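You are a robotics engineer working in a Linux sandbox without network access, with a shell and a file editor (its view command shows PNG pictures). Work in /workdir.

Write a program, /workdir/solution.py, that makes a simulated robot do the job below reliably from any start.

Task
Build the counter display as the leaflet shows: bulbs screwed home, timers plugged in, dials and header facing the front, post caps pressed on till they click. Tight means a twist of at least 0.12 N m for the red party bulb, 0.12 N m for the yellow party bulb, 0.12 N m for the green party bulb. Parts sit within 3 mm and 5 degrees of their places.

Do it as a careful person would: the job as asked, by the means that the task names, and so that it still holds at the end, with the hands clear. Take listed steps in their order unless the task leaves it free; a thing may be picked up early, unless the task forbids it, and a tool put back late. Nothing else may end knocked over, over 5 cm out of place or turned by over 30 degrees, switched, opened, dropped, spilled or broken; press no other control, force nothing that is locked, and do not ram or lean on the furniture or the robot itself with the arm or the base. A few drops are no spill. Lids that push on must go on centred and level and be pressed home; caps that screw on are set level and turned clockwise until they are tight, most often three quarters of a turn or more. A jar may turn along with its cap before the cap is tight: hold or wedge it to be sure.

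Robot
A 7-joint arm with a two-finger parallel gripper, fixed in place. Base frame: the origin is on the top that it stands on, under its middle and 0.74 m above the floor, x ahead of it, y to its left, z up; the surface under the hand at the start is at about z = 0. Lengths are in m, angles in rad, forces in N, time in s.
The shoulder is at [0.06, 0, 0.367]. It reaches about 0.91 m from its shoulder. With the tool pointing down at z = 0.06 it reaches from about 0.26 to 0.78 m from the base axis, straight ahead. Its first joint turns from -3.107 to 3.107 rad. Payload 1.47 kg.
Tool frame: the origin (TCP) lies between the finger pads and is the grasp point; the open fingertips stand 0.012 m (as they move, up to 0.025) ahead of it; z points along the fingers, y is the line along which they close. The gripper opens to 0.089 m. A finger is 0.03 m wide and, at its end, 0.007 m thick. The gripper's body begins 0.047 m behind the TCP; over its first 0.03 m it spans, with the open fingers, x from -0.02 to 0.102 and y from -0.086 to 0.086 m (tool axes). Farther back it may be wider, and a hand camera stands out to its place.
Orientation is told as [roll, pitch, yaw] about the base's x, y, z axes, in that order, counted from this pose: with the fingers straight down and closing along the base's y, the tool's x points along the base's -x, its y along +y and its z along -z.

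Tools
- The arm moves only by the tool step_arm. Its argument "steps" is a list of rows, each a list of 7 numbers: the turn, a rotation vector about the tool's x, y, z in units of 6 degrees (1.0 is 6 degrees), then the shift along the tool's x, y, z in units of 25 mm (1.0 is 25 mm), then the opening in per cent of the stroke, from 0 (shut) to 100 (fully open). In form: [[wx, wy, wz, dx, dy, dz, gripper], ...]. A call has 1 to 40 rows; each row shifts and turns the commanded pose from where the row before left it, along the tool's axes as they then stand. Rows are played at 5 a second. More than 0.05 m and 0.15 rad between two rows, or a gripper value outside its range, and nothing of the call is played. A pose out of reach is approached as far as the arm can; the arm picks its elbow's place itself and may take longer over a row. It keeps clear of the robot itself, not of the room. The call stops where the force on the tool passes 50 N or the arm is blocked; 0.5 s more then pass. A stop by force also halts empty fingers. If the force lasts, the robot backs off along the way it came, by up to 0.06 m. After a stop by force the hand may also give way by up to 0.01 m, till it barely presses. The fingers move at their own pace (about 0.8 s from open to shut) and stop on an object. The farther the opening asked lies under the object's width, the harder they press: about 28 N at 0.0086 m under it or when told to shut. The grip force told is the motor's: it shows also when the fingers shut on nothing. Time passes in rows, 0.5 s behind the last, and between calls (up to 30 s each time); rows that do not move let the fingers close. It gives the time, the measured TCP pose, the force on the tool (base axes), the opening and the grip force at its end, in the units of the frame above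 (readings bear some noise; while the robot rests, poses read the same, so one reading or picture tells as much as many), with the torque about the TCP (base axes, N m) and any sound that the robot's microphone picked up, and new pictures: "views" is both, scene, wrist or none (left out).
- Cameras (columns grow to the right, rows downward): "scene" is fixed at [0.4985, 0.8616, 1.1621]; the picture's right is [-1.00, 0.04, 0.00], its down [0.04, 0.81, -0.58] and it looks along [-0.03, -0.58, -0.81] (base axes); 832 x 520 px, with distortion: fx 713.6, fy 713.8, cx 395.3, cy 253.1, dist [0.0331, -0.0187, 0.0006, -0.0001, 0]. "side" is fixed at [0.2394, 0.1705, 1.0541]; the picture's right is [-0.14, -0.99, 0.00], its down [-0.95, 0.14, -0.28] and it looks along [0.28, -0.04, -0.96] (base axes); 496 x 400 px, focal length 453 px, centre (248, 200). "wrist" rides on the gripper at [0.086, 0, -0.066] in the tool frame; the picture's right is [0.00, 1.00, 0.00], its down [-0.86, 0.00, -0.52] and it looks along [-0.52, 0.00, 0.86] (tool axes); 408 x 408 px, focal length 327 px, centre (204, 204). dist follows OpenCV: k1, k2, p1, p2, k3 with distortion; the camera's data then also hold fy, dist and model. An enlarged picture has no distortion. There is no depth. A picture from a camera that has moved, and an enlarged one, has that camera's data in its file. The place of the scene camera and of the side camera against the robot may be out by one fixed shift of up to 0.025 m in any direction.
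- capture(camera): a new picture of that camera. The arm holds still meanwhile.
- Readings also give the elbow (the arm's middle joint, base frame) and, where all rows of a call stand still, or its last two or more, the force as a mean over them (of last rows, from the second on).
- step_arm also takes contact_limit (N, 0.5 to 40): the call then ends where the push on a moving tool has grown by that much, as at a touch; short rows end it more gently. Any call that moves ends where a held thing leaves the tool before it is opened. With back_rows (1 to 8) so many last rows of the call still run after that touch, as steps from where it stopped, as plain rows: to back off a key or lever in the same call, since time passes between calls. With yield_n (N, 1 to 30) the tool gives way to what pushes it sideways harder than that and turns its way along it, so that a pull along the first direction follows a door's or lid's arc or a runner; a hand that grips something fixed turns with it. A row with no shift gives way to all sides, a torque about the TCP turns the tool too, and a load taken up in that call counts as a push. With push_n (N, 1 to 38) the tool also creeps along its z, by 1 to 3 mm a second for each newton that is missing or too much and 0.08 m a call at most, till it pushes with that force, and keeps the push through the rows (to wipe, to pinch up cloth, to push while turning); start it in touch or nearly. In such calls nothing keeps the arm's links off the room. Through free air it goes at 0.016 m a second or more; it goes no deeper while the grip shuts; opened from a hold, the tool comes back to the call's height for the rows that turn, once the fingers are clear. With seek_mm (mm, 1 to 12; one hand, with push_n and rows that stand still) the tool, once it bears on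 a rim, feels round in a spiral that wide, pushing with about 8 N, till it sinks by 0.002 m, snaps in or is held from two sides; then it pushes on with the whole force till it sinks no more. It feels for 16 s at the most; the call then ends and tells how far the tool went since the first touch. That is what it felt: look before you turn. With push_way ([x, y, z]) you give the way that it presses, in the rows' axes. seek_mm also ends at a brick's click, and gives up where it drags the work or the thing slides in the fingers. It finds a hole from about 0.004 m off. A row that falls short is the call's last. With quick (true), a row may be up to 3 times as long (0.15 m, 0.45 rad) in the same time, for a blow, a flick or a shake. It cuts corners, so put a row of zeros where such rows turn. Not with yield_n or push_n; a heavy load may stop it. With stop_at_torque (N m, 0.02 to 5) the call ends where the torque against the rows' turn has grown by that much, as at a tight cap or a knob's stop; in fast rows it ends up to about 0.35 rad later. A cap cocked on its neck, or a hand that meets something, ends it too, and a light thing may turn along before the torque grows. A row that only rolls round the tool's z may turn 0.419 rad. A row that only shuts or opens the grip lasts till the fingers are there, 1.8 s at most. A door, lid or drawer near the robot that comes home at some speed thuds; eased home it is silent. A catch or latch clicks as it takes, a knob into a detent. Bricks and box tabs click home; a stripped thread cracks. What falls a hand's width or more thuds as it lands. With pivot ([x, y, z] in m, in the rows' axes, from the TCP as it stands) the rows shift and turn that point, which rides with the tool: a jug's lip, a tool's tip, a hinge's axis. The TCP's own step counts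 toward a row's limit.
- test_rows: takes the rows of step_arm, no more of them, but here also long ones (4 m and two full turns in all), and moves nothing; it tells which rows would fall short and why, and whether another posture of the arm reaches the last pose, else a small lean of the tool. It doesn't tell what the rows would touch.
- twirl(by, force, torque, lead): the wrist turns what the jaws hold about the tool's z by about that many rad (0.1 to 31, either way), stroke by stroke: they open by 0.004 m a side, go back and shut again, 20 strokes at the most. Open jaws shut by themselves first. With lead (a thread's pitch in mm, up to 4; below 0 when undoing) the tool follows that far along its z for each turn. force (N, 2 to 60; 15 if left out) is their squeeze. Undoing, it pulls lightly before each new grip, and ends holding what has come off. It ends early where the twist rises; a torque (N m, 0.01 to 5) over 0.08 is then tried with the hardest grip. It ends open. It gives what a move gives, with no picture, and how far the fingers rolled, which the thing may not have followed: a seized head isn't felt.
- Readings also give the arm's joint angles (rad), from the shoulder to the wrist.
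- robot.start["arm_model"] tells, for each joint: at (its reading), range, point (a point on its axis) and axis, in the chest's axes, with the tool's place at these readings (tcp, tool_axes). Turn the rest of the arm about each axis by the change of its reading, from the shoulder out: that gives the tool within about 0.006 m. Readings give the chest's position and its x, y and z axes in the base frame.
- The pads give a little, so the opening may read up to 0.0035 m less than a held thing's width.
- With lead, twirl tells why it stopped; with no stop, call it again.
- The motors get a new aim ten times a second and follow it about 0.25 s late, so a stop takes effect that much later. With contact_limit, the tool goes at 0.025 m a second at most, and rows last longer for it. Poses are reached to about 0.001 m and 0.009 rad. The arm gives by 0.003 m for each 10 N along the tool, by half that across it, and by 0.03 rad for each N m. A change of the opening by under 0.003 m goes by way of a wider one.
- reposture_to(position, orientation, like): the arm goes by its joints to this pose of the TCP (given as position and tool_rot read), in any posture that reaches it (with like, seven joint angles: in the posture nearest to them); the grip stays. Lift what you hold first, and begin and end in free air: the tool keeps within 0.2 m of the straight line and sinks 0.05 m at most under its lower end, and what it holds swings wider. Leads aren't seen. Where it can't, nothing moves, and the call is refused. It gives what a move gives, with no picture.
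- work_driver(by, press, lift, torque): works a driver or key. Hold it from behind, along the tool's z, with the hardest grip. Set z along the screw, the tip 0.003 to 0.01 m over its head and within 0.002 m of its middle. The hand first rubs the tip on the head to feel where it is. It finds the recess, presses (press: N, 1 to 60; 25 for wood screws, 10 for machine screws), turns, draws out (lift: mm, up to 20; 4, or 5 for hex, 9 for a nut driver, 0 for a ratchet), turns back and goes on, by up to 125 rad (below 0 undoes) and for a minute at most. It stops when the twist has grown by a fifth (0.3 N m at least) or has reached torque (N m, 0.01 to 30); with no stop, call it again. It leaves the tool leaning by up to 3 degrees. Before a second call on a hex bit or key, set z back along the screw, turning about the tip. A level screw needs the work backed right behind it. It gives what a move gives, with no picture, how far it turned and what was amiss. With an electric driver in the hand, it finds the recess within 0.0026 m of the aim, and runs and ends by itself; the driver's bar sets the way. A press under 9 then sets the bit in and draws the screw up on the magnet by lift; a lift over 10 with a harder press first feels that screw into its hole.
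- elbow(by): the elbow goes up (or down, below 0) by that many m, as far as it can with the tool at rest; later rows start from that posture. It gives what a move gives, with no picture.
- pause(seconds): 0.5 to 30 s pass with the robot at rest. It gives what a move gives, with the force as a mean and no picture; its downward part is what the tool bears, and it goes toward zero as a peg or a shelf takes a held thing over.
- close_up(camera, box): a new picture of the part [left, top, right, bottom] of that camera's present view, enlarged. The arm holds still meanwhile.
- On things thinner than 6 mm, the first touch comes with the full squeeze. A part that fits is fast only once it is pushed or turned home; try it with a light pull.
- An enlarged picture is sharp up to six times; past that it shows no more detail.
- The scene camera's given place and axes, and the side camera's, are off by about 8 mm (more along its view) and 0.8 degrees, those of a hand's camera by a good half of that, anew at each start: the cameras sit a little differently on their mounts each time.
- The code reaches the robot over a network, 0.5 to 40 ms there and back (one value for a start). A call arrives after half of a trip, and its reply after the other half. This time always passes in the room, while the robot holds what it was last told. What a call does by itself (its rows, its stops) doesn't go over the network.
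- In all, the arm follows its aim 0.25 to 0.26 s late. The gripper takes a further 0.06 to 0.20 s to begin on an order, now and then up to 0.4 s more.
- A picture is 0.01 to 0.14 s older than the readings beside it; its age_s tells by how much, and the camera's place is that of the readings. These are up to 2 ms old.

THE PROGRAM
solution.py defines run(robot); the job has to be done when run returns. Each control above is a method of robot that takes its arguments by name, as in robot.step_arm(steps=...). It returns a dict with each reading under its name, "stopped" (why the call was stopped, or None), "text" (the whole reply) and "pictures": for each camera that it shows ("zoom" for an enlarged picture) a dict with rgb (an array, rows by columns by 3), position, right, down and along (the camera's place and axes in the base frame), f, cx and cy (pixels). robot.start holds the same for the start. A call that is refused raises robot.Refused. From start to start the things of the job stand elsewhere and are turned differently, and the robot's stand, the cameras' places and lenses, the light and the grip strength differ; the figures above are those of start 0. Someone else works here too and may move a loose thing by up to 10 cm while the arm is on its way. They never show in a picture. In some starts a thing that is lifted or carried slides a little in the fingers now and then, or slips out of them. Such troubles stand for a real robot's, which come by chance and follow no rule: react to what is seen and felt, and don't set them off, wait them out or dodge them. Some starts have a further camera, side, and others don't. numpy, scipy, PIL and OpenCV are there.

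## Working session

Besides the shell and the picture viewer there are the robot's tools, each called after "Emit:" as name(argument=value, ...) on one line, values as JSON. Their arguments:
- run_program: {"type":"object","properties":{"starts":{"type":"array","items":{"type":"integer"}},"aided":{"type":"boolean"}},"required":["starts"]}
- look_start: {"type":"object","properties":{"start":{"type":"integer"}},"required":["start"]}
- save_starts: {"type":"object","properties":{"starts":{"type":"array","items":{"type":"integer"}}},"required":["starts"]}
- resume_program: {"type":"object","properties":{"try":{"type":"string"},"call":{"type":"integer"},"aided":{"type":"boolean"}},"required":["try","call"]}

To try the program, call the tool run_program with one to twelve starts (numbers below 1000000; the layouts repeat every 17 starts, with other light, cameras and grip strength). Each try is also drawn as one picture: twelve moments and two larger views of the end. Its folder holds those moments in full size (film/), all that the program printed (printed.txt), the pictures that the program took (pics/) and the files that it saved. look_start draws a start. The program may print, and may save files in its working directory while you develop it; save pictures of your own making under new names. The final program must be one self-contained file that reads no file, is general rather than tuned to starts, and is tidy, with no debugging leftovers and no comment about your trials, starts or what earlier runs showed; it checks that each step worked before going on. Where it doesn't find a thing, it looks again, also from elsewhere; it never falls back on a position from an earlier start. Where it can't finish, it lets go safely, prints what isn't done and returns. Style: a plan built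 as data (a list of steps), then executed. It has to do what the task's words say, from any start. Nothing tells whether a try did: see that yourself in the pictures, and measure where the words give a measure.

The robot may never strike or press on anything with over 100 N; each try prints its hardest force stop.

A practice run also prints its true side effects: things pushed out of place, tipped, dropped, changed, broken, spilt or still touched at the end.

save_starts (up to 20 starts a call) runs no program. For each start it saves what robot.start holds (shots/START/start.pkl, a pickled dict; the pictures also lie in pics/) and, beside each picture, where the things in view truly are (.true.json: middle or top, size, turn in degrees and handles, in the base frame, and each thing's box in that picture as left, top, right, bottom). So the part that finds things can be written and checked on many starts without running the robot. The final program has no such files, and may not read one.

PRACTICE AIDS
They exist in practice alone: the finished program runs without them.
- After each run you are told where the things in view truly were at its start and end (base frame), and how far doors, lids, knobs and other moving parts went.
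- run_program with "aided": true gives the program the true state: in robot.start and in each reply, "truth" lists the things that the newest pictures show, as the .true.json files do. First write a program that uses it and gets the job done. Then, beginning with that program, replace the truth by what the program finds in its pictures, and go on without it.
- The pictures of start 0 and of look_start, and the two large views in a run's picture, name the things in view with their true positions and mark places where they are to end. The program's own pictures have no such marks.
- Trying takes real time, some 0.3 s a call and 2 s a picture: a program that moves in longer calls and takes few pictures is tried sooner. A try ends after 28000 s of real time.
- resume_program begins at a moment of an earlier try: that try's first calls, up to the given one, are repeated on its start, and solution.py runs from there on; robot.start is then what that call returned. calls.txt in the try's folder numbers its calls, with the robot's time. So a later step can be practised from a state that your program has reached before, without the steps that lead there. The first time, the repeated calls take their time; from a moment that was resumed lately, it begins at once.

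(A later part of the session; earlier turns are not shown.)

Emit:
run_program(starts=[88,99,92,86,91,87,116,89], aided=true)

```text
start 88: the program ran to its end; ended at 410 s after 177 calls; force stops 0; side effects: none; picture: runs/034_start88/film.png
truly, at the start (base frame, m): grooved post middle [0.286, 0.645, 0.098], turned -90.0 degrees; grooved post middle [0.386, 0.645, 0.098], turned -90.0 degrees; header board middle [0.346, 0.715, 0.074], turned 0.0 degrees; red price ticket middle [0.371, 0.565, 0.027], turned -90.0 degrees; yellow price ticket middle [0.441, 0.565, 0.027], turned -90.0 degrees; green price ticket middle [0.301, 0.565, 0.027], turned -90.0 degrees; post cap middle [0.211, 0.63, 0.018], turned -90.0 degrees; post cap middle [0.211, 0.56, 0.018], turned -90.0 degrees; red party bulb middle [0.436, 0.068, 0.048], turned 159.0 degrees; yellow party bulb middle [0.236, 0.08, 0.048], turned -89.0 degrees; green party bulb middle [0.326, 0.075, 0.048], turned -90.0 degrees; dial timer middle [0.254, 0.032, 0.035], turned 126.0 degrees; dial timer middle [0.398, -0.031, 0.04], turned 12.0 degrees; display plinth middle [0.256, 0.32, 0.04], turned -90.0 degrees; display kit board middle [0.326, 0.32, 0.019], turned -90.0 degrees
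truly, at the end (base frame, m): grooved post middle [0.286, 0.645, 0.098], turned -90.0 degrees; grooved post middle [0.386, 0.645, 0.098], turned -90.0 degrees; header board middle [0.346, 0.715, 0.074], turned 0.0 degrees; red price ticket middle [0.19, 0.392, 0.053], turned -90.0 degrees; yellow price ticket middle [0.19, 0.321, 0.053], turned -90.0 degrees; green price ticket middle [0.19, 0.248, 0.053], turned -90.0 degrees; post cap middle [0.211, 0.63, 0.018], turned -90.0 degrees; post cap middle [0.211, 0.56, 0.018], turned -90.0 degrees; red party bulb middle [0.436, 0.068, 0.048], turned 159.0 degrees; yellow party bulb middle [0.236, 0.08, 0.048], turned -89.0 degrees; green party bulb middle [0.326, 0.075, 0.048], turned -90.0 degrees; dial timer middle [0.254, 0.032, 0.035], turned 127.0 degrees; dial timer middle [0.398, -0.031, 0.04], turned 12.0 degrees; display plinth middle [0.256, 0.32, 0.04], turned -90.0 degrees; display kit board middle [0.326, 0.32, 0.019], turned -90.0 degrees; display leaflet middle [0.596, 0.32, 0.133], turned -90.0 degrees
                                                                                                                                                                                                                                                                                                                                                                                                                                                                                                                                                                                                                                                                                                                                                                                                                                                                                                                                                                                                                                                                                                                                                                                                                                                                                                                                                                 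                                                                                                                                                                                                                                                                                                                                                                                                                                                                                                plinth moved [-0.1 -0. ] worst (447.2, 'right post') ['screw in the red bulb [324.  175.  -34.5] yaw 0 tilt 0', 'screw in the yellow bulb [240.  -25.  -34.5] yaw 0 tilt 11', 'screw in the green bulb [173.   65.  -34.5] yaw 0 tilt 0', 'plug in the left timer [436.  20. -31.] yaw -143 tilt 90', 'plug in the right timer [140.  20. -31.] yaw -143 tilt 90', 'stand up the left post [-205.   -36.   -25.5] yaw 0 tilt 0', 'stand up the right post [-445.   -36.   -25.5] yaw -180 tilt 0', 'slide in the header [-395.   24.  -61.] yaw 90 tilt 0', 'press on the left cap [-120. -111. -194.] yaw 0 tilt 0', 'press on the right cap [-360. -111. -194.] yaw 0 tilt 0'] NOT DONE [] [] calls 177 real 772 cpu 166 pics 40

start 99: the program ran to its end; ended at 1121 s after 547 calls; force stops 0; side effects: none; picture: runs/034_start99/film.png
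truly, at the start (base frame, m): grooved post middle [0.286, 0.345, 0.098], turned -90.0 degrees; grooved post middle [0.386, 0.345, 0.098], turned -90.0 degrees; header board middle [0.346, 0.415, 0.074], turned 0.0 degrees; red price ticket middle [0.371, 0.265, 0.027], turned -90.0 degrees; yellow price ticket middle [0.441, 0.265, 0.027], turned -90.0 degrees; green price ticket middle [0.301, 0.265, 0.027], turned -90.0 degrees; post cap middle [0.231, 0.336, 0.018], turned -117.0 degrees; post cap middle [0.211, 0.26, 0.018], turned -90.0 degrees; red party bulb middle [0.432, -0.241, 0.048], turned 42.0 degrees; yellow party bulb middle [0.236, -0.225, 0.048], turned -90.0 degrees; green party bulb middle [0.312, -0.244, 0.048], turned 47.0 degrees; dial timer middle [0.271, -0.34, 0.04], turned -90.0 degrees; dial timer middle [0.401, -0.34, 0.04], turned -90.0 degrees; display leaflet middle [0.596, 0.02, 0.133], turned -90.0 degrees; display kit board middle [0.326, 0.02, 0.019], turned -90.0 degrees; display plinth middle [0.256, 0.02, 0.04], turned -90.0 degrees
truly, at the end (base frame, m): grooved post middle [0.322, 0.14, 0.124], turned -90.0 degrees; grooved post middle [0.497, 0.316, 0.016], turned 0.0 degrees; header board middle [0.346, 0.417, 0.074], turned 0.0 degrees; red price ticket middle [0.371, 0.265, 0.027], turned -90.0 degrees; yellow price ticket middle [0.441, 0.264, 0.027], turned -91.0 degrees; green price ticket middle [0.301, 0.265, 0.027], turned -90.0 degrees; post cap middle [0.304, 0.392, 0.018], turned 143.0 degrees; post cap middle [0.225, 0.189, 0.066], turned -90.0 degrees; red party bulb middle [0.432, -0.241, 0.048], turned 42.0 degrees; yellow party bulb middle [0.236, -0.225, 0.048], turned -90.0 degrees; green party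 bulb middle [0.312, -0.244, 0.048], turned 47.0 degrees; dial timer middle [0.271, -0.34, 0.04], turned -90.0 degrees; dial timer middle [0.401, -0.34, 0.04], turned -90.0 degrees; display plinth middle [0.256, 0.02, 0.04], turned -90.0 degrees; display kit board middle [0.326, 0.02, 0.019], turned -90.0 degrees
                                                                                                                                                                                                                                                                                                                                                                                                                                                                                                                                                                                                                                                                                                                                                                                                                                                                                                                                                                                                                                                                                                                                                                                                                                                                                                                                                                                                                                                                                                                                                                                                                                                                     plinth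 moved [0.6 0.1] worst (510.0, 'left timer') ['screw in the red bulb [333.  171.  -34.5] yaw 0 tilt 0', 'screw in the yellow bulb [245.  -25.  -34.5] yaw 0 tilt 0', 'screw in the green bulb [192.   51.  -34.5] yaw 0 tilt 0', 'plug in the left timer [508.  37. -26.] yaw 0 tilt 0', 'plug in the right timer [212.  37. -26.] yaw 0 tilt 0', 'slot in the red ticket [-173.  181.  -26.] yaw 0 tilt 0', 'slot in the yellow ticket [-244.  251.  -26.] yaw -1 tilt 0', 'slot in the green ticket [-317.  111.  -26.] yaw 0 tilt 0', 'stand up the right post [-240.    -0.     0.5] yaw -180 tilt 0', 'slide in the header [-397.   24.  -61.] yaw 90 tilt 2', 'press on the left cap [ -49.  -97. -146.] yaw 0 tilt 0', 'press on the right cap [-289.  -97. -146.] yaw 0 tilt 0'] NOT DONE ['stand up the right post', 'press on the left cap', 'press on the right cap'] [] calls 547 real 1425 cpu 338 pics 115

start 92: the program ran to its end; ended at 449 s after 216 calls; force stops 1, the hardest at 50 N; side effects: none; picture: runs/034_start92/film.png
truly, at the start (base frame, m): grooved post middle [0.286, 0.145, 0.098], turned -90.0 degrees; grooved post middle [0.386, 0.145, 0.098], turned -90.0 degrees; header board middle [0.346, 0.215, 0.074], turned 0.0 degrees; red price ticket middle [0.371, 0.065, 0.027], turned -90.0 degrees; yellow price ticket middle [0.441, 0.065, 0.027], turned -90.0 degrees; green price ticket middle [0.301, 0.065, 0.027], turned -90.0 degrees; post cap middle [0.211, 0.13, 0.018], turned -90.0 degrees; post cap middle [0.211, 0.06, 0.018], turned -90.0 degrees; red party bulb middle [0.416, -0.425, 0.048], turned -90.0 degrees; yellow party bulb middle [0.254, -0.442, 0.048], turned -141.0 degrees; green party bulb middle [0.326, -0.425, 0.048],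 turned -90.0 degrees; dial timer middle [0.271, -0.54, 0.04], turned -90.0 degrees; dial timer middle [0.401, -0.54, 0.04], turned -90.0 degrees; display leaflet middle [0.596, -0.18, 0.133], turned -90.0 degrees; display kit board middle [0.326, -0.18, 0.019], turned -90.0 degrees; display plinth middle [0.256, -0.18, 0.04], turned -90.0 degrees
truly, at the end (base frame, m): grooved post middle [0.322, -0.3, 0.124], turned 90.0 degrees; grooved post middle [0.322, -0.06, 0.124], turned -90.0 degrees; header board middle [0.346, 0.215, 0.074], turned 0.0 degrees; red price ticket middle [0.385, 0.073, 0.017], turned -89.0 degrees; yellow price ticket middle [0.441, 0.065, 0.027], turned -90.0 degrees; green price ticket middle [0.301, 0.065, 0.027], turned -90.0 degrees; post cap middle [0.322, -0.3, 0.212], turned 90.0 degrees; post cap middle [0.322, -0.06, 0.212], turned 180.0 degrees; red party bulb middle [0.416, -0.425, 0.048], turned -90.0 degrees; yellow party bulb middle [0.254, -0.442, 0.048], turned -141.0 degrees; green party bulb middle [0.326, -0.425, 0.048], turned -90.0 degrees; dial timer middle [0.271, -0.54, 0.04], turned -90.0 degrees; dial timer middle [0.401, -0.54, 0.04], turned -90.0 degrees; display plinth middle [0.256, -0.18, 0.04], turned -90.0 degrees; display kit board middle [0.326, -0.18, 0.019], turned -90.0 degrees; display leaflet middle [0.596, -0.18, 0.133], turned -90.0 degrees
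                                                                                                                                                                                                                                                                                                                                                                                                                                                                                                                                                                                                                                                                                                                                                                                                                                                                                                                                                                                                                                                                                                                                                                                                                                                                                                                                                                                                                                                                                                                                                                                                                                                                                                                                                                                                                                                                                                                                       plinth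 moved [-0.6  0.3] worst (510.0, 'left timer') ['screw in the red bulb [317.  155.  -34.5] yaw 0 tilt 0', 'screw in the yellow bulb [262.   -7.  -34.5] yaw 0 tilt 0', 'screw in the green bulb [173.   65.  -34.5] yaw 0 tilt 0', 'plug in the left timer [508.  37. -26.] yaw 0 tilt 0', 'plug in the right timer [212.  37. -26.] yaw 0 tilt 0', 'slot in the red ticket [-181.  195.  -36.] yaw 0 tilt 111', 'slot in the yellow ticket [-245.  251.  -26.] yaw 0 tilt 0', 'slot in the green ticket [-317.  111.  -26.] yaw 0 tilt 0', 'slide in the header [-395.   24.  -61.] yaw 90 tilt 0'] NOT DONE [] [] calls 216 real 808 cpu 159 pics 44

start 86: the program ran to its end; ended at 347 s after 160 calls; force stops 0; side effects: none; picture: runs/034_start86/film.png
truly, at the start (base frame, m): grooved post middle [0.694, 0.289, 0.098], turned -135.0 degrees; grooved post middle [0.764, 0.218, 0.098], turned -135.0 degrees; header board middle [0.786, 0.296, 0.074], turned -45.0 degrees; red price ticket middle [0.697, 0.172, 0.027], turned -135.0 degrees; yellow price ticket middle [0.747, 0.123, 0.027], turned -135.0 degrees; green price ticket middle [0.648, 0.222, 0.027], turned -135.0 degrees; post cap middle [0.63, 0.331, 0.018], turned -135.0 degrees; post cap middle [0.583, 0.262, 0.018], turned -3.0 degrees; red party bulb middle [0.378, -0.227, 0.048], turned -43.0 degrees; yellow party bulb middle [0.255, -0.079, 0.048], turned -135.0 degrees; green party bulb middle [0.319, -0.142, 0.048], turned -135.0 degrees; dial timer middle [0.199, -0.185, 0.04], turned -135.0 degrees; dial timer middle [0.291, -0.277, 0.04], turned -135.0 degrees; display plinth middle [0.443, 0.081, 0.04], turned -135.0 degrees
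truly, at the end (base frame, m): grooved post middle [0.694, 0.289, 0.098], turned -135.0 degrees; grooved post middle [0.764, 0.218, 0.098], turned -135.0 degrees; header board middle [0.786, 0.296, 0.074], turned -45.0 degrees; red price ticket middle [0.447, 0.178, 0.053], turned -135.0 degrees; yellow price ticket middle [0.396, 0.127, 0.053], turned -135.0 degrees; green price ticket middle [0.345, 0.076, 0.053], turned -135.0 degrees; post cap middle [0.63, 0.332, 0.018], turned -135.0 degrees; post cap middle [0.583, 0.262, 0.018], turned -3.0 degrees; red party bulb middle [0.378, -0.227, 0.048], turned -43.0 degrees; yellow party bulb middle [0.255, -0.079, 0.048], turned -135.0 degrees; green party bulb middle [0.319, -0.142, 0.048], turned -135.0 degrees; dial timer middle [0.199, -0.185, 0.04], turned -135.0 degrees; dial timer middle [0.291, -0.277, 0.04], turned -135.0 degrees; display plinth middle [0.443, 0.081, 0.04], turned -135.0 degrees; display kit board middle [0.492, 0.031, 0.019], turned -135.0 degrees; display leaflet middle [0.683, -0.16, 0.133], turned -135.0 degrees
                                                                                                                                                                                                                                                                                                                                                                                                                                                                                                                                                                                                                                                                                                                                                                                                                                                                                                                                                                                                                                                                                                                                                                                                                                                                                                                                       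                                                                                                                                                                                                                                                                                                                                                                                                                                                                                                                        plinth moved [-0.2 -0.5] worst (510.7, 'left timer') ['screw in the red bulb [335.8 166.8 -34.5] yaw 0 tilt 0', 'screw in the yellow bulb [246.1 -24.8 -34.5] yaw 0 tilt 0', 'screw in the green bulb [173.4  65.  -34.5] yaw 0 tilt 0', 'plug in the left timer [508.6  37.6 -26. ] yaw 0 tilt 0', 'plug in the right timer [212.6  37.6 -26. ] yaw 0 tilt 0', 'stand up the left post [-204.6  -35.6  -25.5] yaw 0 tilt 0', 'stand up the right post [-444.6  -35.6  -25.5] yaw -180 tilt 0', 'slide in the header [-394.6   24.5  -61. ] yaw 90 tilt 0', 'press on the left cap [-107.  -95. -194.] yaw 42 tilt 0', 'press on the right cap [-347.  -95. -194.] yaw 42 tilt 0'] NOT DONE [] [] calls 160 real 654 cpu 130 pics 34

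start 91: the program ran to its end; ended at 670 s after 314 calls; force stops 0; side effects: none; picture: runs/034_start91/film.png
truly, at the start (base frame, m): grooved post middle [0.658, 0.254, 0.098], turned -135.0 degrees; grooved post middle [0.729, 0.183, 0.098], turned -135.0 degrees; header board middle [0.75, 0.261, 0.074], turned -45.0 degrees; red price ticket middle [0.662, 0.137, 0.027], turned -135.0 degrees; yellow price ticket middle [0.711, 0.088, 0.027], turned -135.0 degrees; green price ticket middle [0.612, 0.187, 0.027], turned -135.0 degrees; post cap middle [0.595, 0.296, 0.018], turned -135.0 degrees; post cap middle [0.545, 0.233, 0.018], turned -40.0 degrees; red party bulb middle [0.347, -0.241, 0.048], turned -135.0 degrees; yellow party bulb middle [0.22, -0.114, 0.048], turned -135.0 degrees; green party bulb middle [0.284, -0.178, 0.048], turned -135.0 degrees; dial timer middle [0.163, -0.22, 0.04], turned -135.0 degrees; dial timer middle [0.264, -0.314, 0.04], turned 11.0 degrees; display plinth middle [0.407, 0.045, 0.04], turned -135.0 degrees; display kit board middle [0.457, -0.004, 0.019], turned -135.0 degrees
truly, at the end (base frame, m): grooved post middle [0.658, 0.254, 0.098], turned -135.0 degrees; grooved post middle [0.729, 0.183, 0.098], turned -135.0 degrees; header board middle [0.75, 0.261, 0.074], turned -45.0 degrees; red price ticket middle [0.662, 0.137, 0.027], turned -135.0 degrees; yellow price ticket middle [0.711, 0.088, 0.027], turned -135.0 degrees; green price ticket middle [0.612, 0.187, 0.027], turned -135.0 degrees; post cap middle [0.595, 0.296, 0.018], turned -135.0 degrees; post cap middle [0.545, 0.233, 0.018], turned -40.0 degrees; red party bulb middle [0.347, -0.241, 0.048], turned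 -135.0 degrees; yellow party bulb middle [0.219, -0.109, 0.048], turned -114.0 degrees; green party bulb middle [0.36, -0.009, 0.083], turned -84.0 degrees; dial timer middle [0.288, -0.043, 0.066], turned -135.0 degrees; dial timer middle [0.497, 0.166, 0.066], turned -135.0 degrees; display plinth middle [0.407, 0.045, 0.04], turned -135.0 degrees; display kit board middle [0.457, -0.004, 0.019], turned -135.0 degrees
                                                                                                                                                                                                                                                                                                                                                                                                                                                                                                                                                                                                                                                                                                                                                                                                                                                                                                                                                                                                                                                                                                                                                                                                                                                                                                                                                                                                                                                                                                                                                                                                                                                                                                                                                                                                                                             plinth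 moved [ 0.3 -2.8] worst (447.5, 'right post') ['screw in the red bulb [316.7 154.8 -34.5] yaw 0 tilt 0', 'screw in the yellow bulb [241.8 -29.  -34.5] yaw 0 tilt 11', 'slot in the red ticket [-173.4  181.3  -26. ] yaw 0 tilt 0', 'slot in the yellow ticket [-245.4  250.6  -26. ] yaw 0 tilt 0', 'slot in the green ticket [-317.4  110.5  -26. ] yaw 0 tilt 0', 'stand up the left post [-205.3  -36.3  -25.5] yaw 0 tilt 0', 'stand up the right post [-445.3  -36.3  -25.5] yaw -180 tilt 0', 'slide in the header [-395.3   23.8  -61. ] yaw 90 tilt 0', 'press on the left cap [-110.5 -101.4 -194. ] yaw 4 tilt 0', 'press on the right cap [-350.5 -101.4 -194. ] yaw 4 tilt 0'] NOT DONE [] [] calls 314 real 1014 cpu 234 pics 61

start 87: the program ran to its end; ended at 671 s after 282 calls; force stops 0; side effects: none; picture: runs/034_start87/film.png
truly, at the start (base frame, m): grooved post middle [0.286, 0.445, 0.098], turned -90.0 degrees; grooved post middle [0.386, 0.445, 0.098], turned -90.0 degrees; header board middle [0.346, 0.515, 0.074], turned 0.0 degrees; red price ticket middle [0.371, 0.365, 0.027], turned -90.0 degrees; yellow price ticket middle [0.441, 0.365, 0.027], turned -90.0 degrees; green price ticket middle [0.301, 0.365, 0.027], turned -90.0 degrees; post cap middle [0.211, 0.43, 0.018], turned -90.0 degrees; post cap middle [0.206, 0.375, 0.018], turned 6.0 degrees; red party bulb middle [0.425, -0.144, 0.048], turned -33.0 degrees; yellow party bulb middle [0.236, -0.125, 0.048], turned -90.0 degrees; green party bulb middle [0.326, -0.125, 0.048], turned -90.0 degrees; dial timer middle [0.271, -0.24, 0.04], turned -90.0 degrees; dial timer middle [0.395, -0.255, 0.04], turned -45.0 degrees; display leaflet middle [0.596, 0.12, 0.133],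 turned -90.0 degrees; display kit board middle [0.326, 0.12, 0.019], turned -90.0 degrees; display plinth middle [0.256, 0.12, 0.04], turned -90.0 degrees
truly, at the end (base frame, m): grooved post middle [0.286, 0.445, 0.098], turned -90.0 degrees; grooved post middle [0.386, 0.445, 0.098], turned -90.0 degrees; header board middle [0.346, 0.515, 0.074], turned 0.0 degrees; red price ticket middle [0.371, 0.365, 0.027], turned -90.0 degrees; yellow price ticket middle [0.441, 0.365, 0.027], turned -90.0 degrees; green price ticket middle [0.301, 0.365, 0.027], turned -90.0 degrees; post cap middle [0.211, 0.43, 0.018], turned -90.0 degrees; post cap middle [0.206, 0.375, 0.018], turned 6.0 degrees; red party bulb middle [0.425, -0.144, 0.048], turned -33.0 degrees; yellow party bulb middle [0.236, -0.12, 0.048], turned -91.0 degrees; green party bulb middle [0.26, 0.048, 0.083], turned -110.0 degrees; dial timer middle [0.233, -0.027, 0.066], turned -90.0 degrees; dial timer middle [0.234, 0.269, 0.066], turned -90.0 degrees; display plinth middle [0.255, 0.12, 0.04], turned -90.0 degrees; display kit board middle [0.326, 0.12, 0.019], turned -90.0 degrees; display leaflet middle [0.596, 0.12, 0.133], turned -90.0 degrees
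                                                                                                                                                                                                                                                                                                                                                                                                                                                                                                                                                                                                                                                                                                                                                                                                                                                                                                                                                                                                                                                                                                                                                                                                                                                                                                                                                                                                                                                                                                                                                                                                                                                                                                                                                                                                                                                               plinth moved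 [-0.1 -0.6] worst (447.1, 'right post') ['screw in the red bulb [336.  165.  -34.5] yaw 0 tilt 0', 'screw in the yellow bulb [240.  -24.  -34.5] yaw 0 tilt 11', 'slot in the red ticket [-173.  182.  -26.] yaw 0 tilt 0', 'slot in the yellow ticket [-245.  252.  -26.] yaw 0 tilt 0', 'slot in the green ticket [-317.  112.  -26.] yaw 0 tilt 0', 'stand up the left post [-205.   -35.   -25.5] yaw 0 tilt 0', 'stand up the right post [-445.   -35.   -25.5] yaw -180 tilt 0', 'slide in the header [-395.   25.  -61.] yaw 90 tilt 0', 'press on the left cap [-135. -115. -194.] yaw 5 tilt 0', 'press on the right cap [-375. -115. -194.] yaw 5 tilt 0'] NOT DONE [] [] calls 282 real 1038 cpu 281 pics 56

start 116: the program ran to its end; ended at 329 s after 176 calls; force stops 0; side effects: none; picture: runs/034_start116/film.png
truly, at the start (base frame, m): grooved post middle [0.286, 0.345, 0.098], turned -90.0 degrees; grooved post middle [0.386, 0.345, 0.098], turned -90.0 degrees; header board middle [0.346, 0.415, 0.074], turned 0.0 degrees; red price ticket middle [0.371, 0.265, 0.027], turned -90.0 degrees; yellow price ticket middle [0.441, 0.265, 0.027], turned -90.0 degrees; green price ticket middle [0.301, 0.265, 0.027], turned -90.0 degrees; post cap middle [0.231, 0.336, 0.018], turned -117.0 degrees; post cap middle [0.211, 0.26, 0.018], turned -90.0 degrees; red party bulb middle [0.432, -0.241, 0.048], turned 42.0 degrees; yellow party bulb middle [0.236, -0.225, 0.048], turned -90.0 degrees; green party bulb middle [0.312, -0.244, 0.048], turned 47.0 degrees; dial timer middle [0.271, -0.34, 0.04], turned -90.0 degrees; dial timer middle [0.401, -0.34, 0.04], turned -90.0 degrees; display leaflet middle [0.596, 0.02, 0.133], turned -90.0 degrees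; display kit board middle [0.326, 0.02, 0.019], turned -90.0 degrees; display plinth middle [0.256, 0.02, 0.04], turned -90.0 degrees
truly, at the end (base frame, m): grooved post middle [0.286, 0.345, 0.098], turned -90.0 degrees; grooved post middle [0.386, 0.345, 0.098], turned -90.0 degrees; header board middle [0.346, 0.415, 0.074], turned 0.0 degrees; red price ticket middle [0.19, 0.092, 0.053], turned -90.0 degrees; yellow price ticket middle [0.19, 0.02, 0.053], turned -90.0 degrees; green price ticket middle [0.19, -0.052, 0.053], turned -90.0 degrees; post cap middle [0.231, 0.336, 0.018], turned -117.0 degrees; post cap middle [0.211, 0.26, 0.018], turned -90.0 degrees; red party bulb middle [0.432, -0.241, 0.048], turned 42.0 degrees; yellow party bulb middle [0.236, -0.225, 0.048], turned -90.0 degrees; green party bulb middle [0.312, -0.244, 0.048], turned 47.0 degrees; dial timer middle [0.271, -0.34, 0.04], turned -90.0 degrees; dial timer middle [0.401, -0.34, 0.04], turned -90.0 degrees; display plinth middle [0.256, 0.02, 0.04], turned -90.0 degrees; display kit board middle [0.326, 0.02, 0.019], turned -90.0 degrees; display leaflet middle [0.596, 0.02, 0.133], turned -90.0 degrees
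                                                                                                                                                                                                                                                                                                                                                                                                                                                                                                                                                                                                                                                                                                                                                                                                                                                                                                                                                                                                                                                                                                                                                                                                                                                                                                                                                                                                                                                                                                                                                                                                                                                                                                                                                                                                                                                                            plinth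 moved [0.  0.1] worst (510.0, 'left timer') ['screw in the red bulb [333.  171.  -34.5] yaw 0 tilt 0', 'screw in the yellow bulb [245.  -25.  -34.5] yaw 0 tilt 0', 'screw in the green bulb [192.   51.  -34.5] yaw 0 tilt 0', 'plug in the left timer [508.  37. -26.] yaw 0 tilt 0', 'plug in the right timer [212.  37. -26.] yaw 0 tilt 0', 'stand up the left post [-205.   -36.   -25.5] yaw 0 tilt 0', 'stand up the right post [-445.   -36.   -25.5] yaw -180 tilt 0', 'slide in the header [-395.   24.  -61.] yaw 90 tilt 0', 'press on the left cap [-120. -111. -194.] yaw 0 tilt 0', 'press on the right cap [-360. -111. -194.] yaw 0 tilt 0'] NOT DONE [] [] calls 176 real 639 cpu 121 pics 38

start 89: the program ran to its end; ended at 383 s after 212 calls; force stops 0; side effects: none; picture: runs/034_start89/film.png
truly, at the start (base frame, m): grooved post middle [0.286, 0.445, 0.098], turned -90.0 degrees; grooved post middle [0.386, 0.445, 0.098], turned -90.0 degrees; header board middle [0.346, 0.515, 0.074], turned 0.0 degrees; red price ticket middle [0.371, 0.365, 0.027], turned -90.0 degrees; yellow price ticket middle [0.441, 0.365, 0.027], turned -90.0 degrees; green price ticket middle [0.301, 0.365, 0.027], turned -90.0 degrees; post cap middle [0.218, 0.443, 0.018], turned 75.0 degrees; post cap middle [0.22, 0.342, 0.018], turned -111.0 degrees; red party bulb middle [0.416, -0.125, 0.048], turned -90.0 degrees; yellow party bulb middle [0.236, -0.125, 0.048], turned -90.0 degrees; green party bulb middle [0.326, -0.125, 0.048], turned -90.0 degrees; dial timer middle [0.271, -0.24, 0.04], turned -90.0 degrees; dial timer middle [0.39, -0.213, 0.036], turned 171.0 degrees; display plinth middle [0.256, 0.12, 0.04], turned -90.0 degrees; display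 kit board middle [0.326, 0.12, 0.019], turned -90.0 degrees; display leaflet middle [0.597, 0.118, 0.133], turned -90.0 degrees
truly, at the end (base frame, m): grooved post middle [0.286, 0.445, 0.098], turned -90.0 degrees; grooved post middle [0.386, 0.445, 0.098], turned -90.0 degrees; header board middle [0.346, 0.515, 0.074], turned 0.0 degrees; red price ticket middle [0.19, 0.192, 0.053], turned -90.0 degrees; yellow price ticket middle [0.19, 0.121, 0.053], turned 90.0 degrees; green price ticket middle [0.19, 0.048, 0.053], turned -90.0 degrees; post cap middle [0.218, 0.443, 0.018], turned 75.0 degrees; post cap middle [0.22, 0.342, 0.018], turned -111.0 degrees; red party bulb middle [0.416, -0.125, 0.048], turned -90.0 degrees; yellow party bulb middle [0.236, -0.125, 0.048], turned -90.0 degrees; green party bulb middle [0.326, -0.125, 0.048], turned -90.0 degrees; dial timer middle [0.271, -0.24, 0.04], turned -90.0 degrees; dial timer middle [0.39, -0.212, 0.036], turned 171.0 degrees; display plinth middle [0.256, 0.12, 0.04], turned -90.0 degrees; display kit board middle [0.326, 0.12, 0.019], turned -90.0 degrees; display leaflet middle [0.597, 0.118, 0.133], turned -90.0 degrees
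                                                                                                                                                                                                                                                                                                                                                                                                                                                                                                                                                                                                                                                                                                                                                                                                                                                                                                                                                                                                                                                                                                                                                                                                                                                                                                                                                                                                                                                                                                                                                                                                                                                                                                                                                                                                        plinth moved [-0.   0.2] worst (505.6, 'left timer') ['screw in the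 red bulb [317.  155.  -34.5] yaw 0 tilt 0', 'screw in the yellow bulb [245.  -25.  -34.5] yaw 0 tilt 0', 'screw in the green bulb [173.   65.  -34.5] yaw 0 tilt 0', 'plug in the left timer [480. 156. -30.] yaw -99 tilt 23', 'plug in the right timer [212.  37. -26.] yaw 0 tilt 0', 'slot in the yellow ticket [-1.  0. -0.] yaw -180 tilt 0', 'stand up the left post [-205.   -36.   -25.5] yaw 0 tilt 0', 'stand up the right post [-445.   -36.   -25.5] yaw -180 tilt 0', 'slide in the header [-395.   24.  -61.] yaw 90 tilt 0', 'press on the left cap [-102. -102. -194.] yaw -21 tilt 0', 'press on the right cap [-342. -102. -194.] yaw -21 tilt 0'] NOT DONE [] [] calls 212 real 742 cpu 147 pics 42
```

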